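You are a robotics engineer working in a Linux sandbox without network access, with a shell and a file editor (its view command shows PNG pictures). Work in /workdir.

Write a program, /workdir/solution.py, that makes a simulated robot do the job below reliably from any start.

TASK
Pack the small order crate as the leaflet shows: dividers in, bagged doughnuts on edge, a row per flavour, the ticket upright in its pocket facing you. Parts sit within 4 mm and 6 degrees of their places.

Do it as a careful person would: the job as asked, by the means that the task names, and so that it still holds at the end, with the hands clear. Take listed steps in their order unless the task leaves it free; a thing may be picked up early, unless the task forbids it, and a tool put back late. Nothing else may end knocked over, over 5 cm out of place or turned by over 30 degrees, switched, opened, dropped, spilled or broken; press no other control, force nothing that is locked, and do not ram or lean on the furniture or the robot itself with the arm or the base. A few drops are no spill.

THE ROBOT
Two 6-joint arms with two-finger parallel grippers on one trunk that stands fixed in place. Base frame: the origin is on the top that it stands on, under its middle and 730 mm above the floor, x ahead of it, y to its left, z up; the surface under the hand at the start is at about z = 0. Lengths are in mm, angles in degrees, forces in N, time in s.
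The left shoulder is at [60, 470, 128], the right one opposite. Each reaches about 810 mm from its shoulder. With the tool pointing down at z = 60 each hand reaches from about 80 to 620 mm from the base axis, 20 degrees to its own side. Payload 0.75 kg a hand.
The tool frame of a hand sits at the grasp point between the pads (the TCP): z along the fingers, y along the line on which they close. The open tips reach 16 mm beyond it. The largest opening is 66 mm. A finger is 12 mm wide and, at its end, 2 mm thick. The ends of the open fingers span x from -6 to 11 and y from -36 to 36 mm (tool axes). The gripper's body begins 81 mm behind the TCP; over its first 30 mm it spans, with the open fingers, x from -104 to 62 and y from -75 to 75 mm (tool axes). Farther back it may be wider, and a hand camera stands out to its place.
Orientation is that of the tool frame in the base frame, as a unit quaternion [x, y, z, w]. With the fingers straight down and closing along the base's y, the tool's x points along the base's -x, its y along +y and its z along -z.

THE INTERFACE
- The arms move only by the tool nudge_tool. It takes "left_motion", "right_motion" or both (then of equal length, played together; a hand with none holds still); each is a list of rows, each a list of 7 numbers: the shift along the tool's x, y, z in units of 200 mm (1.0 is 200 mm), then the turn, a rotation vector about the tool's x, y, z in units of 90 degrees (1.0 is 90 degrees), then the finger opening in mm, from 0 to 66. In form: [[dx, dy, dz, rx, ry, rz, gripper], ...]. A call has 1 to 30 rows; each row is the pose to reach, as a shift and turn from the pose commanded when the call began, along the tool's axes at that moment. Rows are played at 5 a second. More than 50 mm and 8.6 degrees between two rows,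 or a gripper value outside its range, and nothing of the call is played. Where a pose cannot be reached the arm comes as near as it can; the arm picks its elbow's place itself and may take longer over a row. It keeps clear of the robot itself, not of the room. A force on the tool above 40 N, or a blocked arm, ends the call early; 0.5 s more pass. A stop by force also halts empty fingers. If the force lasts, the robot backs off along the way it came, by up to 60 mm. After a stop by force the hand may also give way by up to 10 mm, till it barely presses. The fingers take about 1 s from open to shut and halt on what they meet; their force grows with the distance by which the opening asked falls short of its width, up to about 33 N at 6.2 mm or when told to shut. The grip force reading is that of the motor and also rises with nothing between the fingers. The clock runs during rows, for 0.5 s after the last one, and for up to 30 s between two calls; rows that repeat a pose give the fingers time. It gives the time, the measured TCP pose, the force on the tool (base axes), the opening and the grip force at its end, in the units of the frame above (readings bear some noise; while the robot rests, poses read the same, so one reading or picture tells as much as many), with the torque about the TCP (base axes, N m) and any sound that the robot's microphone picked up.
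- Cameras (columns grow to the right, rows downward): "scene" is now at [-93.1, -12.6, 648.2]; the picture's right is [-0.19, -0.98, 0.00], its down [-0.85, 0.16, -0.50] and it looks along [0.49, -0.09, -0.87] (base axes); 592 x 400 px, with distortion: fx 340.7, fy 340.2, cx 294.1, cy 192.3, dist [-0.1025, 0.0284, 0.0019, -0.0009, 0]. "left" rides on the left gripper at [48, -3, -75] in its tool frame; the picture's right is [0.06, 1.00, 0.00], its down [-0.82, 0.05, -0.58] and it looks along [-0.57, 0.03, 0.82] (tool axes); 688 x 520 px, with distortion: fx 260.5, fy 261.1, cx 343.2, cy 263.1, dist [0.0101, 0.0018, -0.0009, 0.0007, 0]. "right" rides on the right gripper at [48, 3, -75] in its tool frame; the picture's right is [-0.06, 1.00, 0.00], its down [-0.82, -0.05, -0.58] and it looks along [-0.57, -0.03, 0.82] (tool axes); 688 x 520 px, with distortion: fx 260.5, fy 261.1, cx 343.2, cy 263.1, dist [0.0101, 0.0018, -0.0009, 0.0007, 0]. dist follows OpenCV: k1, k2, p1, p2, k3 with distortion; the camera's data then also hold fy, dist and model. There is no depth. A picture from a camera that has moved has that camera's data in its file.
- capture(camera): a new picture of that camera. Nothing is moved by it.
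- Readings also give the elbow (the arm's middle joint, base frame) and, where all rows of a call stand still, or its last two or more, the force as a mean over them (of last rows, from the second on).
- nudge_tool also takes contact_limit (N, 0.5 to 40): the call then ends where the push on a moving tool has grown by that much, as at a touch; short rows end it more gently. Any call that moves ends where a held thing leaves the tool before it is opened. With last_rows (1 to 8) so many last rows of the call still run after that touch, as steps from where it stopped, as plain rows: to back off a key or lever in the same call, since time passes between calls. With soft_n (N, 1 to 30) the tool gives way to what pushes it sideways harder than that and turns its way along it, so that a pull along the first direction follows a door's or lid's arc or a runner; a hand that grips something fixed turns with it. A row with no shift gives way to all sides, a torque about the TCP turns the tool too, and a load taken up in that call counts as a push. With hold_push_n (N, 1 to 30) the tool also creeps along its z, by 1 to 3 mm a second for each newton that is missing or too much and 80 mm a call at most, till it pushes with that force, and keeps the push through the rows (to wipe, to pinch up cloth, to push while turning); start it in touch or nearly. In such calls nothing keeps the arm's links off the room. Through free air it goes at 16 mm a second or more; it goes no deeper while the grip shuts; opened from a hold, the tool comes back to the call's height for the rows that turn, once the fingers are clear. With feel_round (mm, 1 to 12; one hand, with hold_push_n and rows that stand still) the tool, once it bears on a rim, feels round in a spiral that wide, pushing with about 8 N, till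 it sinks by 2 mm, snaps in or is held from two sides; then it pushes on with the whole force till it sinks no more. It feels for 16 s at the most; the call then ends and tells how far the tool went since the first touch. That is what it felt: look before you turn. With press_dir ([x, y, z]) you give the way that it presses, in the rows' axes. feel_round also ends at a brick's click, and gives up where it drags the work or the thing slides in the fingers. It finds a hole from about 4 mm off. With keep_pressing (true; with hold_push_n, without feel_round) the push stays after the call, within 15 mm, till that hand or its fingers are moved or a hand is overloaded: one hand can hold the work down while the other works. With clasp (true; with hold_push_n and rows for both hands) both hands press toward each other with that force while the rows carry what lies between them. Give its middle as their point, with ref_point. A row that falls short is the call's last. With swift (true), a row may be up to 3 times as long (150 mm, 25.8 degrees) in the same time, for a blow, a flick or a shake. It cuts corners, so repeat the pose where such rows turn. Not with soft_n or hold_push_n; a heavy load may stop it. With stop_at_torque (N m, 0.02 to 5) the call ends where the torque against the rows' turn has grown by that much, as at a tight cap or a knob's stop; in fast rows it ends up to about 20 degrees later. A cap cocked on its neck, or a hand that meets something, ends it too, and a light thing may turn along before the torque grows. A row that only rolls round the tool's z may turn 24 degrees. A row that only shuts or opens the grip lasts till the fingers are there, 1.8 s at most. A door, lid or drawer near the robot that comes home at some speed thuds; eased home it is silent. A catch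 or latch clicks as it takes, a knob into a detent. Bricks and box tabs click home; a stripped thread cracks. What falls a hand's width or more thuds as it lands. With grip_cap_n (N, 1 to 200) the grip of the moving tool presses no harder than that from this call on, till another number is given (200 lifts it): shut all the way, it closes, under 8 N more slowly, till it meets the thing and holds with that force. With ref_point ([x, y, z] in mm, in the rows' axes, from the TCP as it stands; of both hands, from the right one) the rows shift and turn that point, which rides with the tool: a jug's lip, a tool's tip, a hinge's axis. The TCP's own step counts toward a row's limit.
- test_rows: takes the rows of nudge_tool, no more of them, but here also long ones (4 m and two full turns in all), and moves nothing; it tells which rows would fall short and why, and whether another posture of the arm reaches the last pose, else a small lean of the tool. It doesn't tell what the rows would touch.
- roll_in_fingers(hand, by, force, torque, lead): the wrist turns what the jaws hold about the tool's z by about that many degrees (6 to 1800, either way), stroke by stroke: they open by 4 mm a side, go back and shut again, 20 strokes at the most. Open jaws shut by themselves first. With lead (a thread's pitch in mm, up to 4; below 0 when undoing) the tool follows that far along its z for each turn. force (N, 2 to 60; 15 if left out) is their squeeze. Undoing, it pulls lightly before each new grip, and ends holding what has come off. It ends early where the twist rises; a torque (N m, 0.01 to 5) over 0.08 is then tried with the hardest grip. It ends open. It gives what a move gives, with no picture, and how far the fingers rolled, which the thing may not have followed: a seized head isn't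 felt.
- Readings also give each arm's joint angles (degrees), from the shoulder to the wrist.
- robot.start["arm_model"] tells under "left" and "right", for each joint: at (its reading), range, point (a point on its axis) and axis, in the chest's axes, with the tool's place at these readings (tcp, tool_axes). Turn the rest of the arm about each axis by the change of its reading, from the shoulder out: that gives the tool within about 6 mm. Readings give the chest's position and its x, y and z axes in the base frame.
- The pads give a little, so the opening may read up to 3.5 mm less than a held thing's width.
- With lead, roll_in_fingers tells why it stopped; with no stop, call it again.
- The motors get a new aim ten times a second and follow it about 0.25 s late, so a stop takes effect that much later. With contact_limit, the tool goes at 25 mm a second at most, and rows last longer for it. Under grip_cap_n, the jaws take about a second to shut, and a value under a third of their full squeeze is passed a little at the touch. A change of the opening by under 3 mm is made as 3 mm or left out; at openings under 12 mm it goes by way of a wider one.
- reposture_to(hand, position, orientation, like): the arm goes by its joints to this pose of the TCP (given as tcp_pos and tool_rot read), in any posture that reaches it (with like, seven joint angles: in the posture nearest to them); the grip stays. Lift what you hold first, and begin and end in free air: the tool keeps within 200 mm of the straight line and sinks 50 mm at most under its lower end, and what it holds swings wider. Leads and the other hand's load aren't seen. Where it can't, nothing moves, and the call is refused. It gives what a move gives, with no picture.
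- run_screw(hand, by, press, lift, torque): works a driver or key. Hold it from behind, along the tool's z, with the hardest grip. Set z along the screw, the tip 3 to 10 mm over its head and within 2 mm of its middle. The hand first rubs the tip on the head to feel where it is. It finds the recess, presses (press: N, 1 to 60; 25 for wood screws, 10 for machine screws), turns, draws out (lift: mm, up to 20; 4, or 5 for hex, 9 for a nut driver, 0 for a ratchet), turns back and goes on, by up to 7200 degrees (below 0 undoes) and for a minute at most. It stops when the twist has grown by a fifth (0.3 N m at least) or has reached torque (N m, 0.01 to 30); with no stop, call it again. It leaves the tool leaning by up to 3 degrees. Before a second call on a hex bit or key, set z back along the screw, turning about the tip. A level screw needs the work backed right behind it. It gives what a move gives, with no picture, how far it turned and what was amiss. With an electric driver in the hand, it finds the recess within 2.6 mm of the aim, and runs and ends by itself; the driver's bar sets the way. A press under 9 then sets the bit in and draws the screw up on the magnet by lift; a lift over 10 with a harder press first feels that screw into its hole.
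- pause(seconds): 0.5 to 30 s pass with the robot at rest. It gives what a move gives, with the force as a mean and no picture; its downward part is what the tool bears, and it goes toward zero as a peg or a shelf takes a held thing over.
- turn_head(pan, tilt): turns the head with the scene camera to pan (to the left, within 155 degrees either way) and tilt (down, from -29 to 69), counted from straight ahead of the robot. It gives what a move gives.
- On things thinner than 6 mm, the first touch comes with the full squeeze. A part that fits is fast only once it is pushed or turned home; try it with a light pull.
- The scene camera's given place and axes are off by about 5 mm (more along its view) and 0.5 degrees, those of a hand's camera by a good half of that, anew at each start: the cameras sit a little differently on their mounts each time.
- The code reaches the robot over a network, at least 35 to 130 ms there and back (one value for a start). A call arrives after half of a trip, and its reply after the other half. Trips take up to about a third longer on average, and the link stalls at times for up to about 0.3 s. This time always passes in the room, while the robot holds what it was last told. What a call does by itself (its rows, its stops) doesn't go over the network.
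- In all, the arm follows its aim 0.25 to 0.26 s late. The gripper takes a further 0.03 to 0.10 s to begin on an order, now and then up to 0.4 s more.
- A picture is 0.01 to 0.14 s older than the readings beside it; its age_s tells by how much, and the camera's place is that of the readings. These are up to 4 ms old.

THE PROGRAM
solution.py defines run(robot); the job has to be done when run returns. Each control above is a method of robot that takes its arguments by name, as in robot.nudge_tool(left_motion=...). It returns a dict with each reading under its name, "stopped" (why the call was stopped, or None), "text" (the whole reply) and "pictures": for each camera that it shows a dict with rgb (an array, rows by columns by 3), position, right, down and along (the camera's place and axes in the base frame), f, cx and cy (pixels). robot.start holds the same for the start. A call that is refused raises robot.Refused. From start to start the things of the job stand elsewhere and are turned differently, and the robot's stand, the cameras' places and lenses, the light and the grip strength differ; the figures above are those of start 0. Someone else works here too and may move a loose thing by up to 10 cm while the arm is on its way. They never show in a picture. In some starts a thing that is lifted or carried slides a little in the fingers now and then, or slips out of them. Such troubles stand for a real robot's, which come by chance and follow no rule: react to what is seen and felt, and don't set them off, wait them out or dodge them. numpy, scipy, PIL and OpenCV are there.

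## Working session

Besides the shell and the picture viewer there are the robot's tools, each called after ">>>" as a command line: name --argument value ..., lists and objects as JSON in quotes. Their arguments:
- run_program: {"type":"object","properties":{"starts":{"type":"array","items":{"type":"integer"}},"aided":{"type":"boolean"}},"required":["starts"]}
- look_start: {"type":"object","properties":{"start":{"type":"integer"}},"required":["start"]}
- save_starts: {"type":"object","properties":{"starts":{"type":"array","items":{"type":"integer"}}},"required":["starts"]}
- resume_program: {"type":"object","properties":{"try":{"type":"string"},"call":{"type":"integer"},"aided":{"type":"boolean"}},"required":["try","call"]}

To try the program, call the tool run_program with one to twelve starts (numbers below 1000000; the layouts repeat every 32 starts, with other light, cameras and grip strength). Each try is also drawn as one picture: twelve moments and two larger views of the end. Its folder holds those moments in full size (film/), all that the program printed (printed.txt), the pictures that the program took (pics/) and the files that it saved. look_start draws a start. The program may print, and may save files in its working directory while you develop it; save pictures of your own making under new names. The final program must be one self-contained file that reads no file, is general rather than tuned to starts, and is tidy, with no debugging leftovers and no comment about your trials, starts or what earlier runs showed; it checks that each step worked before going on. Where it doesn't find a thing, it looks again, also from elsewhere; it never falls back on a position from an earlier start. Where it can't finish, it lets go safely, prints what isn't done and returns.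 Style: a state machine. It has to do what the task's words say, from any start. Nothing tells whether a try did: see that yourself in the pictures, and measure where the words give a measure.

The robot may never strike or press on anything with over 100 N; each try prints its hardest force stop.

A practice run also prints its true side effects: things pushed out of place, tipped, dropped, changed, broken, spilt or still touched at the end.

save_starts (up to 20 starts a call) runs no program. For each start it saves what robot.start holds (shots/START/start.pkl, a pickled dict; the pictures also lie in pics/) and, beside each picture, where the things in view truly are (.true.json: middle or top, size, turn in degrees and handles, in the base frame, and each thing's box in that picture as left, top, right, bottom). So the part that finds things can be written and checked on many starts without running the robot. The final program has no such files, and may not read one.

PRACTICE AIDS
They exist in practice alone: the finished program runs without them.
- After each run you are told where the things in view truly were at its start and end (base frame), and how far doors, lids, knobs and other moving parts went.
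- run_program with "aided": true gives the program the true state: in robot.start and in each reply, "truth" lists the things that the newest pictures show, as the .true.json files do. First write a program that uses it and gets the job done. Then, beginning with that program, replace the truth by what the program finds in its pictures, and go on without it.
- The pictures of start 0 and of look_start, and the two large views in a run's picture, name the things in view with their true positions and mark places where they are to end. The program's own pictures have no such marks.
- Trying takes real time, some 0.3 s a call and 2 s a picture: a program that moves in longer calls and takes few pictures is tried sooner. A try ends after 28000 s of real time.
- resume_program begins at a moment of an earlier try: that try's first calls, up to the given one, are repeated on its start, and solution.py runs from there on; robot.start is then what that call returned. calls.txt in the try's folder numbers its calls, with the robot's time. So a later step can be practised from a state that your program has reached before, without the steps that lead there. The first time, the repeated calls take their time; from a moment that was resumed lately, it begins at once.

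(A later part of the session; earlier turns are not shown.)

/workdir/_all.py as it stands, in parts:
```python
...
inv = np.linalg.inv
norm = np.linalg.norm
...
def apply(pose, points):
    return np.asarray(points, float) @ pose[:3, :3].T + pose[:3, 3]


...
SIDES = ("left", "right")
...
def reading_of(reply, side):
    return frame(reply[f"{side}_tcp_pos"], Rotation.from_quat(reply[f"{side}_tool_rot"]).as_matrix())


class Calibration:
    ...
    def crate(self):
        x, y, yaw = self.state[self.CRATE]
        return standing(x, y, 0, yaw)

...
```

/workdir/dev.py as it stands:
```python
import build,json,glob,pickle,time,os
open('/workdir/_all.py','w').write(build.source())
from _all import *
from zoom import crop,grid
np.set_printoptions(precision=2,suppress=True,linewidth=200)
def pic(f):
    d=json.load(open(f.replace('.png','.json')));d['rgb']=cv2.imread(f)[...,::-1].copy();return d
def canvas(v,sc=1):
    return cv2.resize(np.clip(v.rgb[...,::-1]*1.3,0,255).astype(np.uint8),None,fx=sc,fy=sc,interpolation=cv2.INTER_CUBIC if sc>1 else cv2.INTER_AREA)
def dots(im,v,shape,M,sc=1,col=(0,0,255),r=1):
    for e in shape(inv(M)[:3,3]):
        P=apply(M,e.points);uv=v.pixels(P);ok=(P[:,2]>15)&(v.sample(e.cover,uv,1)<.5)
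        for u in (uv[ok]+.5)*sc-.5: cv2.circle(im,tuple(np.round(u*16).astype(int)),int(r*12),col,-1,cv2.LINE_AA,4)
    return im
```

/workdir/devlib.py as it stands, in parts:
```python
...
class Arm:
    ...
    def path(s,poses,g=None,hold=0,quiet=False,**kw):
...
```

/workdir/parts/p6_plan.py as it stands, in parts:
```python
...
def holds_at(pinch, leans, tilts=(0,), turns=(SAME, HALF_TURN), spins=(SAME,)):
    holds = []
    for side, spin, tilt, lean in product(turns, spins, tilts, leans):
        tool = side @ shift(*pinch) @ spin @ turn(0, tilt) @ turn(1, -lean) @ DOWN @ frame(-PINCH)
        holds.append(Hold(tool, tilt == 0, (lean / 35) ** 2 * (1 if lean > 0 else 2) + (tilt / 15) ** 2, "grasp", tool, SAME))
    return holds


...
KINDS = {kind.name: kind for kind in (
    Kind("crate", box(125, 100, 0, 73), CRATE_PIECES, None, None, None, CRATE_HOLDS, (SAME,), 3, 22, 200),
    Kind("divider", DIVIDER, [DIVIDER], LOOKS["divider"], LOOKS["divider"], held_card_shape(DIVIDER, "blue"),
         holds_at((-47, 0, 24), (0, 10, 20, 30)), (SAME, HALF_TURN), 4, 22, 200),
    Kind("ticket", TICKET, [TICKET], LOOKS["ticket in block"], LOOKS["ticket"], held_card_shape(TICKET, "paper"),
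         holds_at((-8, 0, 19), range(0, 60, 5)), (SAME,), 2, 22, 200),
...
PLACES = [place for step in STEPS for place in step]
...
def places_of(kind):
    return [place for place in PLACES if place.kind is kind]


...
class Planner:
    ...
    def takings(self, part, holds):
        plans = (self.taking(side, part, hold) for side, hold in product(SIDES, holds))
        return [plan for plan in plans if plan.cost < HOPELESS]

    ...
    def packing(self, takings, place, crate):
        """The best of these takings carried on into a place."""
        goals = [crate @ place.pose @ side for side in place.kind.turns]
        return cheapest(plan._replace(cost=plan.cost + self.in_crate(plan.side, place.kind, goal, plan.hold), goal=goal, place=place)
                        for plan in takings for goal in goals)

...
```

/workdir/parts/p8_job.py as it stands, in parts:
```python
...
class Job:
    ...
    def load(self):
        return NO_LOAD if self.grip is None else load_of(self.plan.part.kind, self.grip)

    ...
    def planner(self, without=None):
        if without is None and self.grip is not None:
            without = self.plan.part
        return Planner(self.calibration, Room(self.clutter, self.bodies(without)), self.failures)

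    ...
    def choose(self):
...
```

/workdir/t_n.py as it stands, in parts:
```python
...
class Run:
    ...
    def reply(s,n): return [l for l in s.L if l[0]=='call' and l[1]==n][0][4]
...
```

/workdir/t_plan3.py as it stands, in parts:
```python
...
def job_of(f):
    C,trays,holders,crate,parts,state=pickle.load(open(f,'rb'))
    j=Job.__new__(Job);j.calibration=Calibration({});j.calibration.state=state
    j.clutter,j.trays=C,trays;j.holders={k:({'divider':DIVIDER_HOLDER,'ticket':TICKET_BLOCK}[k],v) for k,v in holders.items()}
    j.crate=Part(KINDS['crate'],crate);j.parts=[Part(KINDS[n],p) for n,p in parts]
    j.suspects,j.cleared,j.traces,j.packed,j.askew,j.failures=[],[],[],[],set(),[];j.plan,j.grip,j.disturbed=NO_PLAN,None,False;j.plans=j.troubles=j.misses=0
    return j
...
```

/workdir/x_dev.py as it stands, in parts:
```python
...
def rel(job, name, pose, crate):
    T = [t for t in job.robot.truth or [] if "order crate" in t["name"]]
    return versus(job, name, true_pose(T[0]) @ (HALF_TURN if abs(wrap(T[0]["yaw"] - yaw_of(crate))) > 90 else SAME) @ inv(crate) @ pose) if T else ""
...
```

```bash
cd /workdir && grep -n "" runs/058_start122/notes.txt | sed -n '38,105p' | cut -c1-210; sed -n '124,139p' runs/058_start122/calls.txt | cut -c1-160
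```

```text
38:[45] hover [ 0.3 -0.4  0.3 -0.1 -0.3 -0. ]
39:RIM the left divider -1 True
40:[51] crate right 0.73 [-1.6  1.8 -0.1  0.1  0.2 -0.4]
41:[51] check the left divider 0.40 score 0.22 [ 1.4  3.9 -0.6] true-err [  6.1  -0.3 -32.7  -0. ] tilt 23
42:[55] crate right 0.59 [ 1.6  0.5 -0.3  0.  -0.   0.1]
43:[55] crate right 0.58 [ 0.   0.1 -0.   0.  -0.   0.1]
44:[55] misfit [-5.4  0.  33.   0.4 22.9  1.1]
45:[55] check the left divider 0.08 score 0.04 [0.5 1.1 1.8] true-err [  5.9  -1.  -32.9  -0.1] tilt 23
46:[55] plan divider [323.3 -32. ] right lean 0 True grasp rest 1 cost 0.3 the left divider true-err [-3.7 -1.9  0.1  1.3] tilt 23
47:[57] part 0.52 score 0.14 [ 6.5  5.4  2.7  0.5 -0.  -1.3] true-err [ 3.1  3.7  0.1 -0. ] tilt 23
48:[57] TROUBLE approach: the divider is not where it was
49:[67] crate scene 0.57 [ 0.5 -0.2  1.3  0.1  0.   0.1]
50:[67] map suspects [array([ 339.1, -431.4]), array([ 574.5, -258.1]), array([189.2, 338.8]), array([225.7, 486.6]), array([ 578.5, -148.6])] trays [array([330.1, 182.5]), array([ 340. , -341.9])] 
51:      divider [323.3 -32. ] true-err [-3.7 -1.9  0.1  1.3] tilt 23 
52:      strawberry [134.3 -75.1] true-err [-4.1  0.2  0.   1.7] tilt 0 
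53:      strawberry [ 458.2 -268.7] true-err [-7.3 -1.8  0.  -3.2] tilt 0 
54:      strawberry [481.  193.4] true-err [-1.5  4.3  0.   3.7] tilt 0 
55:      chocolate [112.9 149. ] true-err [-5.6  3.2  0.   3.1] tilt 0 
56:      chocolate [ 163.  -313.1] true-err [ 4.   3.1  0.  -6. ] tilt 0 
57:      chocolate [382.  138.2] true-err [3.2 3.  0.  1.9] tilt 0 
58:      pineapple [408.3 407.8] true-err [-1.9  4.4  0.   4.1] tilt 0 
59:      pineapple [ 406.8 -570.1] true-err [-2.9  3.5  0.   4.7] tilt 0 
60:      pineapple [ 156.6 -190.3] true-err [-4.2 -1.2  0.  -1.6] tilt 0 
61:      blueberry [328.5 139.6] true-err [504.2  30.6   0.   -3.8] tilt 0 
62:      blueberry [ 404.6 -366.1] true-err [-6.2 -1.1  0.   0.6] tilt 0 
63:      divider [ 352.7 -454.9] true-err [-7.3  0.6  0.  -0.1] tilt 0 
64:      ticket [207.8 361.3] true-err [-7.4 -1.8  0.   1.7] tilt 0
65:[67] plan divider [323.3 -32. ] right lean 20 True grasp rest 1 cost 0.3 the left divider true-err [-3.7 -1.9  0.1  1.3] tilt 23
66:[70] part 0.56 score 0.51 [ 1.6  0.2  0.7  0.5 -0.  -1.1] true-err [-2.  -1.7  0.1  0.1] tilt 23
67:[73] part 0.44 score 0.32 [-0.6 -1.7 -0.2  0.1 -0.  -0.2] true-err [-2.6 -3.4  0.1 -0.2] tilt 23
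68:[78] grasp 2.9
69:[79] held 0.42 [-0.5 -0.1  0.1] slid +2.9 [-0.8 -0.1 -0.2] true-err [ 2.3 -0.3  0.1 -0.1] tilt 23
70:[83] crate right 0.72 [ 1.   1.5  0.2  0.  -0.1  0. ]
71:[83] held 0.69 [ 0.8 -2.1  1. ] slid +11.6 [ 0.8 -2.1  1. ] true-err [ 0.9  0.4  0.9 -0.5] tilt 0
72:[84] slant 0
73:[88] hover [-0.1  0.3  0.7 -0.   0.1 -0.2]
74:[90] held 0.57 [ 0.6 -0.  -0. ] slid +4.4 [ 0.9 -0.5 -0.2] true-err [ 0.9  0.4 -0.5 -0. ] tilt 1
75:[90] feet [-11.8 -11.6]
76:[90] entered True [ 0.6  0.  54.   0.  -0.1  0. ] w 2.9
77:[91] seated True [ 2.2  0.8  1.5  0.  -0.4  0.2] w 2.9
78:[96] crate right 0.73 [ 0.7 -0.2  0.4  0.  -0.1 -0.1]
79:[96] check the left divider 0.77 score 0.77 [-1.2 -0.  -0.3] true-err [ 0.8 -0.8 -0.4 -0. ] tilt 0
80:[96] plan divider [ 352.7 -454.9] right lean 0 True grasp rest 1 cost 0.0 the right divider true-err [-7.3  0.6  0.  -0.1] tilt 0
81:[98] part 0.75 score 0.70 [-3.3 -2.9  0.   0.   0.   0.3] true-err [-10.6  -2.3   0.    0.1] tilt 0
82:[101] part 0.90 score 0.85 [-0.4  0.6  0.   0.   0.   0. ] true-err [-11.   -1.7   0.    0.1] tilt 0
83:[106] grasp 2.9
84:[107] held 0.79 [-0.3 -0.1  0. ] slid +0.1 [-0.3 -0.1  0.1] true-err [-7.2 -1.   0.  -0.2] tilt 0
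85:[111] crate right 0.74 [ 0.4 -1.2 -0.   0.   0.  -0. ]
86:[111] held 0.55 [ 0.1 -0.4  0.2] slid +0.4 [ 0.1 -0.4  0.2] true-err [-1.5  0.2 -0.1  0.1] tilt 0
87:[112] slant 0
88:[114] hover [ 0.2 -0.4 -0.7 -0.   0.  -0.1]
89:[116] held 0.47 [ 0.   0.3 -0.1] slid +1.3 [ 0.3  0.2 -0.5] true-err [ 0.3  0.8 -0.9 -0.1] tilt 0
90:[116] feet [-12.1 -11.2]
91:[116] entered True [ 0.3  0.4 54.1  0.2 -0.3 -0.2] w 2.9
92:[117] seated True [-0.2  0.3  0.3  0.1 -0.1 -0.1] w 2.9
93:[122] crate right 0.68 [0.2 0.3 0.1 0.  0.1 0.1]
94:[122] check the right divider 0.51 score 0.50 [-0.2 -0.1 -0.3] true-err [ 0.3  0.5 -0.7  0. ] tilt 0
95:[122] plan ticket [207.8 361.3] left lean 35 True grasp rest 1 cost 11.3 the ticket true-err [-7.4 -1.8  0.   1.7] tilt 0
96:[125] part 0.51 score 0.40 [ 6.6 -3.5  0.   0.   0.  -1.7] true-err [-0.7 -5.1  0.  -0. ] tilt 0
97:[128] part 0.51 score 0.44 [ 0.4 -0.8  0.   0.   0.  -0.3] true-err [-0.3 -5.9  0.  -0.4] tilt 0
98:[133] grasp 0.8
99:[134] held 0.35 [-0.1 -0.   0. ] slid +5.1 [-0.8 -0.5  0. ] true-err [-2.1  0.2  0.  -0.9] tilt 0
100:  reply nudge_tool {'heard': 'thud', 'stopped in row 11 (left hand)': 'the held thing left the tool; the commanded pose is now the measured one'}
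101:[137] TROUBLE align: the left arm was stopped (stopped: stopped in row 11 (left hand): the held thing left the tool; the commanded pose is now the measured one)
102:[148] crate scene 0.64 [ 0.8 -0.9  0.8  0.1 -0.  -0.2]
103:[148] map suspects [array([ 340.1, -467. ]), array([196.7, 343.5]), array([ 572.5, -257.6]), array([226.4, 487. ]), array([ 577.5, -148.8])] trays [array([330.2, 182.4]), array([ 338.4, -341.8])] 
104:      strawberry [134.3 -75.1] true-err [-4.1  0.2  0.   1.7] tilt 0 
105:      strawberry [ 458.2 -268.7] true-err [-7.3 -1.8  0.  -3.2] tilt 0 
124 314.6 s nudge_tool
125 314.7 s capture
126 315.5 s test_rows
127 317.3 s nudge_tool
128 317.3 s capture
129 320.3 s nudge_tool
130 321.9 s nudge_tool
131 324.2 s nudge_tool
132 325.0 s nudge_tool
133 326.3 s nudge_tool
134 326.4 s capture
135 329.1 s nudge_tool
136 330.9 s nudge_tool
137 333.8 s nudge_tool
138 334.6 s reposture_to
139 335.3 s nudge_tool
```

```bash
cd /workdir && grep -v "^   " runs/058_start185/notes.txt | sed -n '18,60p' | cut -c1-190
```

```text
[30] part 0.87 score 0.87 [-0.1  0.7  0.   0.   0.   0.1] true-err [-0.8  1.3  0.  -0.5] tilt 0
[35] grasp 2.9
[36] held 0.79 [ 0.3  0.6 -0.3] slid +1.4 [ 0.4  0.5 -0.5] true-err [ 4.  -5.1 -0.   0.8] tilt 0
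[41] crate right 0.76 [-0.4 -1.2 -0.6 -0.   0.1  0.1]
[41] held 0.53 [ 0.  -0.2  0.1] slid -0.5 [ 0.  -0.2  0. ] true-err [-1.4 -0.9 -1.4  0.8] tilt 0
[42] slant 0
[49] hover [-1.9  0.8  3.   0.2 -0.4  0.1]
RIM the left divider -1 True
[55] crate right 0.76 [ 0.2  0.3  0.   0.   0.  -0.1]
[55] check the left divider 0.40 score 0.19 [ 2.   5.6 -1.1] true-err [  6.3   0.5 -32.7  -1. ] tilt 23
[55] plan divider [312.2 -10.5] right lean 0 True grasp rest 1 cost 0.0 the left divider true-err [  4.2   8.5 -32.7  -1.6] tilt 23
[57] part 0.48 score 0.15 [  2.9 -11.1  -0.    0.    0.    2.5] true-err [  6.8  -2.7 -32.7   0.9] tilt 23
[57] TROUBLE approach: the divider is not where it was
[67] crate scene 0.45 [ 0.2 -0.4  0.7  0.  -0.  -0.1]
[67] map suspects [array([ 295.2, -434.2]), array([301.6, 339.3]), array([ 566.8, -231.2]), array([227.9, 486.7]), array([ 570.8, -122.8])] trays [array([333., 180.]), array([ 355.2, -318.4]
[67] plan divider [312.2 -10.5] left lean 10 True grasp rest 1 cost 0.1 the left divider true-err [  4.2   8.5 -32.7  -1.6] tilt 23
[70] part 0.79 score 0.78 [-7.1 -5.5  0.   0.   0.   1. ] true-err [ -3.1   3.2 -32.7  -0.6] tilt 23
[73] part 0.14 score 0.04 [ 5.2  1.9 -0.  -0.  -0.  -1.3] true-err [  2.1   5.1 -32.7  -1.9] tilt 23
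[73] TROUBLE grasp: the divider is not where it was
[85] crate scene 0.45 [ 0.3 -0.1  0.6  0.  -0.  -0. ]
[85] map suspects [array([ 295.7, -433.9]), array([301.7, 338.8]), array([ 565.7, -230.9]), array([228.2, 486.9]), array([ 569.2, -122.5])] trays [array([332.9, 179.9]), array([ 356. , -318.
[85] plan divider [304.9 -15.8] right lean 10 True grasp rest 1 cost 0.1 the left divider true-err [ -3.1   3.2 -32.7  -0.6] tilt 23
[88] part 0.67 score 0.62 [-0.8 -0.4  0.  -0.  -0.  -0.2] true-err [ -3.9   2.8 -32.7  -0.8] tilt 23
[91] part 0.51 score 0.37 [ 1.5 -1.4 -0.  -0.  -0.  -0.4] true-err [ -2.4   1.4 -32.7  -1.2] tilt 23
[96] grasp 2.9
[97] held 0.00 [ 0.  0. -0.] slid +1.1 [-1.4 -0.3  0.2] true-err [  0.8  -2.2 -32.7   0.4] tilt 23
[97] TROUBLE grasp: the divider does not sit in the fingers as it should
[147] crate scene 0.44 [ 0.8 -0.2 -0.1 -0.  -0.  -0.2]
[147] map suspects [array([ 295.8, -433.9]), array([301.9, 339. ]), array([ 566.8, -231.1]), array([228.5, 487.5]), array([ 570.8, -122.9])] trays [array([328.7, 179.3]), array([ 357.8, -319
[147] plan divider [305.6 -17.6] right lean 0 True grasp rest 1 cost 0.2 the left divider true-err [ -2.5   1.4 -32.7  -0.2] tilt 23
[150] part 0.45 score 0.14 [-43.4   9.6   0.   -0.   -0.   -0.8] true-err [-45.8  11.2 -32.7  -1. ] tilt 23
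[150] TROUBLE approach: the divider is not where it was
[198] crate scene 0.44 [ 0.6 -0.2  0.2  0.  -0.  -0. ]
[198] map suspects [array([ 297., -433.]), array([301.7, 338.6]), array([ 565.1, -230.7]), array([228.2, 486.3]), array([ 569.2, -122.1])] trays [array([332.5, 180. ]), array([ 355.8, -317.7
[198] plan divider [305.6 -17.6] left lean 20 True grasp rest 1 cost 0.3 the left divider true-err [ -2.5   1.4 -32.7  -0.2] tilt 23
[203] part 0.38 score 0.26 [11.   4.8 -0.   0.   0.   1.1] true-err [  8.5   6.1 -32.7   0.9] tilt 23
[206] part 0.37 score 0.24 [-1.8  0.8  0.   0.   0.   1.2] true-err [  6.7   6.9 -32.7   2.1] tilt 23
[211] grasp 2.9
[212] held 0.04 [ 0.  0. -0.] slid -0.0 [ 0.  0. -0.] true-err [ 11.    1.8 -32.7   1.5] tilt 23
[212] TROUBLE grasp: the divider does not sit in the fingers as it should
[263] crate scene 0.44 [ 0.2 -0.4  0.3  0.  -0.  -0.1]
[263] map suspects [array([ 293.6, -434.5]), array([301.2, 339.6]), array([ 564.9, -230.5]), array([228.5, 487.2]), array([ 570.3, -123. ])] trays [array([332.7, 180. ]), array([ 355.5, -318
[263] plan divider [314.8 -12.2] right lean 20 True grasp rest 1 cost 0.3 the left divider true-err [  7.8   5.8 -32.7   1.1] tilt 23
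```

```bash
cd /workdir && export OMP_NUM_THREADS=1 OPENBLAS_NUM_THREADS=1 && python - <<'E'
import sys
sys.argv=['x']
from t_n import *
R=Run('058_start122')
for n in range(133,140):
    r=R.reply(n)
    print(n,[l[2] for l in R.L if l[0]=='call' and l[1]==n][0],r.get('left_tcp_pos'),r.get('left_grip_width'),r.get('left_gripper_force'),r.get('left_ft_force'),[ (t['centre'],t['tilt']) for t in r.get('truth',[]) if t['name'].endswith('ticket')])
E
grep -h "shown" runs/05[3-8]*/notes.txt | cut -c1-120 | awk '{print}' | head -40
```

```text
133 nudge_tool [204.9, 369.6, 68.4] 0.8 33.2 [-0.2, -0.6, -0.2] [([211.0, 354.0, 39.0], 0)]
134 capture None None None None [([211.0, 354.0, 39.0], 0)]
135 nudge_tool [207.1, 368.9, 103.6] 0.8 33.4 [1.3, -0.6, -2.2] [([212.0, 353.0, 74.0], 0)]
136 nudge_tool [206.9, 368.9, 163.3] 0.8 33.1 [-0.3, 0.3, -2.5] [([210.0, 353.0, 134.0], 0)]
137 nudge_tool [302.8, 301.2, 203.8] 0.0 25.8 [-2.7, 1.4, -1.1] [([325.0, 389.0, 2.0], 91)]
138 reposture_to [303.0, 301.0, 203.7] 0.0 25.8 [0.7, -0.2, -0.7] [([325.0, 389.0, 1.0], 90)]
139 nudge_tool [303.0, 301.0, 203.7] 0.0 25.5 [0.8, 0.3, -0.2] [([325.0, 389.0, 1.0], 90)]
[599] shown 0.89 [ 0.2 -8.3  9.1] was true-err [2.4 0.8 7.7 0.3] tilt 9 now true-err [ 2.7 -1.8 -0.5  0.3] tilt 9
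[614] shown 0.85 [ 0.5 -2.3  0.3] was true-err [ 2.7  0.   0.  -0.8] tilt 1 now true-err [ 3.1 -1.3 -2.3 -0.8] tilt 1
[372] shown 0.90 [ 4.8 -3.7 -9.8] was true-err [-7.1  0.5  7.4  0.1] tilt 9 now true-err [-2.2 -1.9  3.6  0.1] tilt 9
[385] shown 0.81 [-3.  -0.1  1.5] was true-err [ 3.5  0.5 -0.6  0.1] tilt 3 now true-err [ 0.4 -0.4 -0.8  0.1] tilt 3
[398] shown 0.82 [-2.7  0.1  2.6] was true-err [ 3.6  0.4 -0.9 -0.8] tilt 5 now true-err [ 0.9 -0.  -0.8 -0.8] tilt 5
[386] shown 0.74 [-4.4 -5.5  9.9] was true-err [ 4.1 -0.4  7.9 -0.2] tilt 9 now true-err [-0.4 -2.5  2.4 -0.1] tilt 9
[403] shown 0.69 [ 2.6 -3.2 -7.9] was true-err [ 0.4  1.7  4.8 -1.2] tilt 2 now true-err [ 2.9 -1.   1.6 -1.2] tilt 2
[418] shown 0.78 [-10.9  -5.6  20.3] was true-err [ 9.8 -0.2  6.  -1. ] tilt 19 now true-err [-1.2 -2.1  0.3 -1. ] tilt 
[457] shown 0.64 [-3.   0.   1.4] was true-err [-1.   0.8 -2.4  0.3] tilt 1 now true-err [-3.9  0.5 -2.3  0.4] tilt 1
[418] shown 0.69 [  8.5  -1.9 -19.3] was true-err [-6.2  0.3  0.2 -0.1] tilt 18 now true-err [ 2.3 -2.2 -1.7 -0. ] tilt 
[435] shown 0.69 [-0.7 -4.3  2.3] was true-err [ 5.8 -1.9 -1.   0.1] tilt 4 now true-err [ 5.9 -3.2 -5.4  0.1] tilt 4
[448] shown 0.76 [ 0.1 -3.8  2. ] was true-err [ 5.8  0.2 -2.2 -0.1] tilt 4 now true-err [ 6.5 -1.  -5.9 -0. ] tilt 4
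[465] shown 0.74 [ 0.2 -3.7  1.7] was true-err [ 6.8 -0.7 -1.4 -0.1] tilt 3 now true-err [ 7.6 -1.9 -5.1 -0.1] tilt 3
[508] shown 0.89 [-0.6 -8.9  0.8] was true-err [ 1.8 -0.2  3.1  0.3] tilt 2 now true-err [ 1.3 -2.8 -5.8  0.3] tilt 2
[625] shown 0.74 [ 3.8 -1.  -0.5] was true-err [-1.  -0.7 -0.1 -0.7] tilt 1 now true-err [ 2.7 -1.1 -1.1 -0.7] tilt 1
[373] shown 0.87 [-6.7 -4.3 18.8] was true-err [ 6.6 -1.   4.5 -0.1] tilt 18 now true-err [-0.1 -2.2  0.2 -0. ] tilt 18
[219] shown 0.63 [ 4.6 -0.3 -0.1] was true-err [-3.9  0.4 -1.1  1. ] tilt 1 now true-err [ 0.7  0.4 -1.4  1. ] tilt 1
[232] shown 0.64 [ 3.5 -0.1 -0.3] was true-err [-2.5 -0.3 -1.3  0.1] tilt 1 now true-err [ 1.  -0.4 -1.4  0.1] tilt 1
[251] shown 0.55 [2.5 0.1 0.3] was true-err [-2.1  0.3 -0.7  1. ] tilt 1 now true-err [ 0.3  0.2 -0.6  1. ] tilt 1
[197] shown 0.50 [-1.4 -0.1  2. ] was true-err [ 0.1  2.   0.7 -0.8] tilt 0 now true-err [-1.3  1.9  0.6 -0.8] tilt 0
[148] shown 0.52 [ 0.1  1.7 -0.4] was true-err [ 0.5  0.6 -0.7  0. ] tilt 1 now true-err [ 0.6  1.5  1.1 -0. ] tilt 1
```

```bash
cd /workdir && export OMP_NUM_THREADS=1 OPENBLAS_NUM_THREADS=1 && cat t_slide.py | head -30; cat > t_cs.py <<'E'
from t_n import *
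tot={}
for d in sorted(glob.glob('runs/0[1-9]*')):
    if not os.path.exists(d+'/log.pkl'): continue
    try: L=pickle.load(open(d+'/log.pkl','rb'))
    except Exception: continue
    prev={}
    for l in L:
        if not(isinstance(l,tuple) and l[0]=='call' and len(l)>4 and isinstance(l[4],dict)): continue
        r=l[4]
        if 'truth' not in r or 'left_tcp_pos' not in r: continue
        for s in SIDES:
            T=reading_of(r,s);w=r[s+'_grip_width']
            near=[t for t in r['truth'] if t['name'].endswith(('ticket','crate divider')) and norm(np.array(t['centre'])-T[:3,3])<75]
            if w<3.5 and near:
                t=min(near,key=lambda t:norm(np.array(t['centre'])-T[:3,3]));rel=apply(inv(T),np.array(t['centre'],float));k=t['name'].split()[-1]
                if s in prev and l[3].get('contact_limit') is None and T[2,3]>120 and prev[s][3]>60:
                    dd=norm(rel)-norm(prev[s][0]);dv=norm(rel-prev[s][0])
                    tot[k]=tot.get(k,0)+1
                    if dv>4.5: print(d[5:],l[1],k,'rel',prev[s][0].round(0),'->',rel.round(0),'tilt',prev[s][1],t['tilt'])
                prev[s]=(rel,t['tilt'],k,T[2,3])
            else:
                if s in prev and w<0.5: print(d[5:],l[1],prev[s][2],'LOST',T[:3,3].round(0))
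                prev.pop(s,None)
print(tot)
E
python t_cs.py 2>&1 | tail -50
```

```text
from t_n import *
for run in sys.argv[1:]:
    R=Run(run);N=open(R.dir+'/notes.txt').read().split('\n')
    G=[int(l[1:l.index(']')]) for l in N if '] grasp ' in l]
    for g in G:
        r=R.reply(g);side=min(SIDES,key=lambda s:r[s+'_tcp_pos'][2]);t0=r['time_s'];row=[];name=None;ref=None
        for l in R.L:
            if l[0]=='call' and l[1]>=g and side+'_tcp_pos' in l[4]:
                r=l[4];T=reading_of(r,side);w=r[side+'_grip_width']
                if name is None:
                    t=min(R.truth(l[1]),key=lambda t:norm(np.array(t['centre'])-T[:3,3]));name=t['name'];w0=w
                if abs(w-w0)>2: row.append('END %.1f%s'%(r['time_s']-t0,' SLIP' if w<w0 else ''));break
                t=min([t for t in R.truth(l[1]) if t['name']==name] or [t],key=lambda t:norm(np.array(t['centre'])-T[:3,3]))
                d=T[2,3]-t['centre'][2];ref=d if ref is None else ref
                row.append('%.0fs:%.0f/%d'%(r['time_s']-t0,d-ref,t['tilt']))
        print(g,name[-18:],*row[1:14],row[-1] if len(row)>14 else '')
056_start260 65 divider rel [-28.   7.  63.] -> [-24.  12.  63.] tilt 25 25
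056_start260 68 divider rel [-24.  12.  63.] -> [-22.  14.  59.] tilt 25 4
056_start260 100 divider rel [-39.  -4.  34.] -> [-44.   8.  34.] tilt 1 1
056_start260 104 divider rel [-42.   9.  34.] -> [-40.  10.  38.] tilt 1 4
056_start260 596 ticket rel [20. -3. 35.] -> [25. -0. 34.] tilt 1 10
056_start282 38 divider rel [-40.   5.  39.] -> [-44. -13.  40.] tilt 0 1
056_start282 67 divider rel [-41.   5.  40.] -> [-43.   7.  34.] tilt 0 1
056_start282 369 ticket rel [ 2. -0. 39.] -> [12.  1. 38.] tilt 1 9
056_start285 41 divider rel [-43.   1.  37.] -> [-41.  -6.  36.] tilt 0 0
056_start285 69 divider rel [-43.   2.  36.] -> [-39.  -6.  39.] tilt 0 5
056_start285 76 divider LOST [ 283. -106.  115.]
056_start285 383 ticket rel [14. -3. 36.] -> [23.  2. 38.] tilt 1 9
056_start285 387 ticket rel [23.  2. 38.] -> [26. -0. 41.] tilt 9 2
056_start285 404 ticket rel [28. -2. 42.] -> [33. -1. 43.] tilt 2 9
056_start291 63 divider rel [-51.  -8.  33.] -> [-50.  -3.  41.] tilt 0 1
056_start291 92 divider LOST [ 211. -597.  182.]
056_start291 117 divider rel [-49. -12.  33.] -> [-47.  -2.  40.] tilt 0 1
056_start291 416 ticket rel [ 9. -1. 30.] -> [16.  5. 27.] tilt 1 17
056_start291 506 ticket rel [-1. -0. 33.] -> [ 6. -0. 36.] tilt 21 2
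056_start297 61 divider rel [-44.   2.  36.] -> [-39.   2.  38.] tilt 0 0
056_start297 91 divider rel [-45.   2.  35.] -> [-38.   1.  37.] tilt 0 0
056_start297 622 ticket rel [ 8. -0. 36.] -> [ 3.  1. 36.] tilt 1 1
056_start300 40 divider rel [-48.   7.  35.] -> [-36.   1.  40.] tilt 0 0
056_start300 68 divider rel [-43.   7.  42.] -> [-33.   3.  48.] tilt 0 2
056_start300 370 ticket rel [ 3.  5. 32.] -> [11. -1. 32.] tilt 0 20
057_start122 39 divider rel [-42.   5.  38.] -> [-43. -12.  39.] tilt 1 0
057_start122 43 divider rel [-45. -14.  38.] -> [-43. -19.  46.] tilt 0 23
057_start122 179 divider rel [-40.   4.  38.] -> [-40. -12.  39.] tilt 0 0
057_start143 39 divider rel [-39.   3.  37.] -> [-40.  -5.  37.] tilt 2 6
057_start143 231 divider rel [-41.   4.  35.] -> [-43.   4.  30.] tilt 0 1
057_start185 39 divider rel [-43.   4.  34.] -> [-41.  -3.  34.] tilt 0 0
057_start185 177 divider rel [-44.   3.  33.] -> [-43.  -4.  33.] tilt 0 0
057_start260 65 divider rel [-38.  -5.  35.] -> [-42.   7.  38.] tilt 1 3
057_start260 153 divider rel [-37.  -5.  38.] -> [-41.   8.  37.] tilt 4 3
057_start260 157 divider rel [-41.   9.  37.] -> [-41.   8.  42.] tilt 3 22
057_start260 216 ticket rel [14. -4. 31.] -> [18. -1. 31.] tilt 1 1
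058_start122 39 divider rel [-42.   5.  38.] -> [-43. -13.  39.] tilt 0 0
058_start122 43 divider rel [-45. -14.  39.] -> [-45. -15.  31.] tilt 0 22
058_start122 82 divider rel [-28. -13.  55.] -> [-28. -16.  62.] tilt 24 0
058_start122 110 divider rel [-40.   3.  38.] -> [-40. -11.  39.] tilt 0 0
058_start122 137 ticket LOST [303. 301. 204.]
058_start143 39 divider rel [-41.   4.  35.] -> [-42.  -5.  34.] tilt 1 4
058_start143 142 divider rel [-28.  -5.  58.] -> [-28.  -8.  62.] tilt 24 1
058_start143 168 divider rel [-41.   3.  35.] -> [-41.  -5.  33.] tilt 0 0
058_start143 195 ticket rel [17. -5. 36.] -> [ 6. -3. 39.] tilt 0 0
058_start185 39 divider rel [-43.   4.  34.] -> [-41.  -3.  34.] tilt 1 0
058_start233 61 divider rel [-43.   2.  36.] -> [-38.   1.  41.] tilt 0 4
058_start233 89 divider rel [-44.   2.  35.] -> [-39.   1.  36.] tilt 0 0
058_start233 146 ticket rel [11. -0. 35.] -> [ 6.  1. 35.] tilt 1 1
{'divider': 2074, 'ticket': 1564}
```

```bash
cd /workdir && export OMP_NUM_THREADS=1 OPENBLAS_NUM_THREADS=1 && python t_cs.py 2>&1 | grep LOST; grep -v "^   " runs/056_start285/notes.txt | awk -F'[][]' '$2>=64 && $2<=100 || /reply/' | cut -c1-180 | head -22; echo; grep -v "^   " runs/056_start291/notes.txt | awk -F'[][]' '$2>=84 && $2<=112' | cut -c1-180 | head -14; cat runs/056_start291/printed.txt | head
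```

```text
017_start2 58 ticket LOST [196. 341.  78.]
048_start8 84 divider LOST [249. -35. 104.]
053_start196 115 divider LOST [ 348. -195.  111.]
056_start285 76 divider LOST [ 283. -106.  115.]
056_start291 92 divider LOST [ 211. -597.  182.]
058_start122 137 ticket LOST [303. 301. 204.]
[65] grasp 2.9
[66] held 0.86 [-0.6  0.3 -0.2] slid +1.0 [-0.6  0.2 -0.2] true-err [ 0.7 -2.2  0.   0.1] tilt 0
[70] crate right 0.65 [ 0.2  0.3  0.2  0.   0.1 -0. ]
[70] held 0.63 [-1.3 -5.7  4.4] slid +21.3 [-1.3 -5.7  4.4] true-err [ 2.2 -0.3  3.8  0.4] tilt 5
[71] slant 0
[73] hover [ 0.1  0.4  0.9  0.2 -0.2 -0.3]
[75] held 0.72 [ 0.2  0.1 -0.1] slid +0.1 [ 0.3  0.1 -0.1] true-err [ 1.1  0.7 -1.9  0.1] tilt 0
[75] feet [-13.2 -12.6]
[75] entered True [-0.2  0.1 52.8  0.4 -0.2  0.1] w 2.9
  reply nudge_tool {'stopped in row 5 (right hand)': 'the held thing left the tool; the commanded pose is now the measured one'}
[76] seated False [-0.2  0.3 35.8  0.   0.   0.2] w 0.0
[79] TROUBLE insert: the divider has left the fingers
[85] crate right 0.69 [-0.3 -0.4  0.1  0.   0.1  0. ]
[85] check the right divider 0.79 score 0.77 [ 1.1 -0.  -0.1] true-err [-1.5  0.7 -0.6  0. ] tilt 0
[85] plan strawberry [428.5 147.6] left lean 0 True grasp rest 1 cost 0.0 the middle strawberry doughnut true-err [ 0.9 -3.5  0.   3.5] tilt 0
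[88] part 0.53 score 0.52 [ 2.4  3.9  0.   0.   0.  -3. ] true-err [3.  0.5 0.  0.5] tilt 0
[91] part 0.53 score 0.49 [ 0.9  1.   0.   0.   0.  -0.3] true-err [3.9 1.5 0.  0.2] tilt 0
[96] grasp 40.7

[84] part 0.80 score 0.80 [ 4.9 -0.1  0.   0.   0.   0. ] true-err [-2.5 -3.8  0.   0.1] tilt 0
[89] grasp 2.7
[90] held 0.80 [-6.  -2.  -1.5] slid +20.7 [-6.  -2.  -1.5] true-err [ 5.3 -1.1  0.   0.2] tilt 0
[92] TROUBLE grasp: the right arm was stopped (stopped: stopped in row 6 (right hand): the held thing left the tool; the commanded pose is now the measured one)
[103] crate scene 0.55 [-0.4 -0.3  0.5  0.1 -0.1 -0.2]
[103] map suspects [array([307.5, 218.6]), array([ 273.9, -608.9]), array([ 585.8, -355.7]), array([233.2, 386.4]), array([336.1, 585.5])] trays [array([339.1,  80.8]), array([ 336
[103] plan divider [ 234.7 -622.9] right lean 0 True grasp rest 1 cost 0.0 the right divider true-err [-4.2 -0.1  0.  -0.5] tilt 0
[105] part 0.83 score 0.83 [-3.6 -4.1  0.   0.   0.   0.6] true-err [-7.8 -4.2  0.   0.1] tilt 0
[108] part 0.81 score 0.81 [ 4.6 -0.   0.   0.   0.   0. ] true-err [-3.2 -4.2  0.   0.1] tilt 0
[92] TROUBLE grasp: the right arm was stopped (stopped: stopped in row 6 (right hand): the held thing left the to
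The crate is packed.
1.0/0 1.0/0 0.9/1 1.7/0 3.1/0 3.1/1 1.3/1 2.2/0 1.9/0 1.3/0 0.9/0 1.3/0
cpu 153
```

```bash
cd /workdir && export OMP_NUM_THREADS=1 OPENBLAS_NUM_THREADS=1; cat t_plan3.py; ls worlds | head -3
```

```text
from t_rep import *
from multiprocessing import Pool
def desc(p):
    if p.side is None: return 'NONE'
    T=p.hold.tool;lean=np.degrees(np.arctan2(T[2,0],-T[2,2]))*-1
    return '%s%s%s'%(p.side[0],'' if p.hold.state=='grasp' else p.hold.state,'' if p.place else '>')+('(%.0f)'%p.cost if p.cost>3.5 else '')
def job_of(f):
    C,trays,holders,crate,parts,state=pickle.load(open(f,'rb'))
    j=Job.__new__(Job);j.calibration=Calibration({});j.calibration.state=state
    j.clutter,j.trays=C,trays;j.holders={k:({'divider':DIVIDER_HOLDER,'ticket':TICKET_BLOCK}[k],v) for k,v in holders.items()}
    j.crate=Part(KINDS['crate'],crate);j.parts=[Part(KINDS[n],p) for n,p in parts]
    j.suspects,j.cleared,j.traces,j.packed,j.askew,j.failures=[],[],[],[],set(),[];j.plan,j.grip,j.disturbed=NO_PLAN,None,False;j.plans=j.troubles=j.misses=0
    return j
def one(f):
    j=job_of(f);s=int(f.split('start')[1][:-4]);o='%2d %s'%(s%32,f[7:10]);t0=time.process_time()
    if len(j.parts)<14: o+=' [%s]'%dict((n,j.lacking(n)) for n in KINDS if j.lacking(n)>0)
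    for _ in range(int(os.environ.get('N',25))):
        try: st=j.choose()
        except Trouble as e: o+=' !!'+str(e);break
        if st!='approach': break
        p=j.plan;o+=' '+desc(p)
        if p.part is j.crate: o+='C%d,%d,%d'%(*p.goal[:2,3],yaw_of(p.goal))
        if p.place: j.parts.remove(p.part);j.packed.append(p.place)
        else: p.part.pose=p.goal
    return o
if __name__=='__main__':
    F=sorted(glob.glob('worlds/*.pkl'),key=lambda f:int(f.split('start')[1][:-4])%32)
    if sys.argv[1:]: F=[f for f in F if str(int(f.split('start')[1][:-4])%32) in sys.argv[1:]]
    with Pool(2) as p:
        for o in p.imap(one,F): print(o,flush=True)
033_start16.pkl
034_start24.pkl
034_start26.pkl
```

```bash
cd /workdir && export OMP_NUM_THREADS=1 OPENBLAS_NUM_THREADS=1 && cat > t_plan4.py <<'E'
from t_plan3 import *
def cards(f):
    s=int(f.split('start')[1][:-4]);o='%2d'%(s%32)
    j=job_of(f)
    try:
        j.choose()
        if j.plan.part is j.crate: j.crate.pose=j.plan.goal
    except Trouble as e: return o+' !!'
    full=job_of(f);full.crate.pose=j.crate.pose
    for name,x,leans,zs in (('divider',-47,(0,10,20,30),(24,16)),('ticket',-8,range(0,60,5),(19,15,11))):
        if name=='ticket': full.packed=PLACES[:-1];full.parts=[p for p in full.parts if p.kind.name in('ticket','blueberry')]
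        pl=full.planner();o+=' '+name
        for z in zs:
            P=[p for p in full.parts if p.kind.name==name];cs=[]
            for part,place in zip(P,places_of(KINDS[name])):
                p=pl.packing(pl.takings(part,holds_at((x,0,z),leans)),place,full.crate.pose);cs.append(p.cost)
            o+=' %4.1f'%max(cs,default=-1)
    return o
if __name__=='__main__':
    F=sorted(glob.glob('worlds/*.pkl'),key=lambda f:int(f.split('start')[1][:-4])%32)
    with Pool(2) as p:
        for o in p.imap(cards,F): print(o,flush=True)
E
time python t_plan4.py
```

```text
 0 divider  0.0  0.0 ticket  1.3  1.3  1.3
 0 divider  0.0  0.0 ticket  1.7  1.7  1.7
 1 divider  0.0  0.0 ticket  0.1  0.1  0.1
 2 divider  0.0  0.0 ticket  1.0  1.0  1.0
 2 divider  0.0  0.0 ticket  1.0  1.0  1.0
 3 divider  0.0  0.0 ticket  1.8  1.7  1.7
 3 divider  0.0  0.0 ticket  1.7  1.7  1.7
 4 divider  0.0  0.0 ticket  2.5  2.5  2.5
 5 divider  0.0  0.0 ticket  0.7  0.7  0.7
 5 divider  0.0  0.0 ticket  0.6  0.5  0.5
 5 divider  0.0  0.0 ticket  0.7  0.7  0.7
 6 divider  0.0  0.0 ticket  1.3  1.3  1.3
 6 divider  0.0  0.0 ticket  1.3  1.3  1.3
 7 divider  0.0  0.0 ticket  1.3  1.3  1.2
 7 divider  0.0  0.0 ticket  1.3  1.2  1.1
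 8 divider  0.0  0.0 ticket  0.5  0.5  0.5
 8 divider  0.0  0.0 ticket  0.5  0.5  0.5
 8 divider  0.0  0.0 ticket  0.5  0.5  0.5
 9 divider  0.0  0.0 ticket  0.6  0.5  0.5
10 divider  2.4  1.7 ticket  0.2  0.2  0.2
11 divider  0.0  0.0 ticket  0.7  0.7  0.7
11 divider  0.0  0.0 ticket  0.7  0.7  0.7
11 divider  0.0  0.0 ticket  0.8  0.8  0.7
12 divider  0.1  0.0 ticket  0.2  0.2  0.2
12 divider  0.1  0.0 ticket  0.2  0.2  0.2
13 divider  0.0  0.0 ticket  1.3  1.3  1.3
14 divider  0.1  0.1 ticket  0.0  0.0  0.0
15 divider  0.0  0.0 ticket  1.0  1.0  1.0
15 divider  0.0  0.0 ticket  1.0  1.0  1.0
16 divider  0.1  0.1 ticket  0.5  0.5  0.5
17 divider  0.0  0.0 ticket  0.1  0.1  0.1
18 divider  0.0  0.0 ticket  1.6  1.6  1.6
18 divider  0.0  0.0 ticket  1.6  1.6  1.6
20 divider  0.0  0.0 ticket  0.5  0.5  0.5
20 divider  0.0  0.0 ticket  1.2  1.1  1.0
20 divider  0.0  0.0 ticket  2.3  2.3  2.3
21 divider  0.0  0.0 ticket  0.0  0.0  0.0
21 divider  0.0  0.0 ticket  0.0  0.0  0.0
22 divider  0.0  0.0 ticket  1.0  1.0  0.9
22 divider  0.0  0.0 ticket  1.0  0.9  0.8
23 divider  0.0  0.0 ticket  1.8  1.7  1.7
23 divider  0.0  0.0 ticket  1.9  1.9  1.8
24 divider  0.0  0.0 ticket  0.0  0.0  0.0
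24 divider  0.0  0.0 ticket  0.0  0.0  0.0
25 divider  0.0  0.0 ticket  0.7  0.7  0.7
25 divider  0.0  0.0 ticket  0.7  0.7  0.6
25 divider  0.0  0.0 ticket  0.7  0.7  0.7
26 divider  0.0  0.0 ticket  5.3  5.0  4.2
26 divider  0.0  0.0 ticket 10.6 10.1  9.8
27 divider  0.0  0.0 ticket  0.2  0.2  0.2
27 divider  0.0  0.0 ticket  0.2  0.2  0.2
28 divider  0.0  0.0 ticket  0.7  0.7  0.7
28 divider  0.0  0.0 ticket  0.7  0.7  0.7
29 divider  0.0  0.0 ticket  1.0  1.0  1.0
29 divider  0.0  0.0 ticket  1.0  1.0  1.0
30 divider  0.0  0.0 ticket  1.5  1.4  1.3
30 divider  0.0  0.0 ticket  1.4  1.3  1.3
30 divider  0.0  0.0 ticket  1.7  1.5  1.4
31 divider  0.0  0.0 ticket  0.6  0.5  0.5
real	0m16.171s
user	0m29.542s
sys	0m0.877s
```

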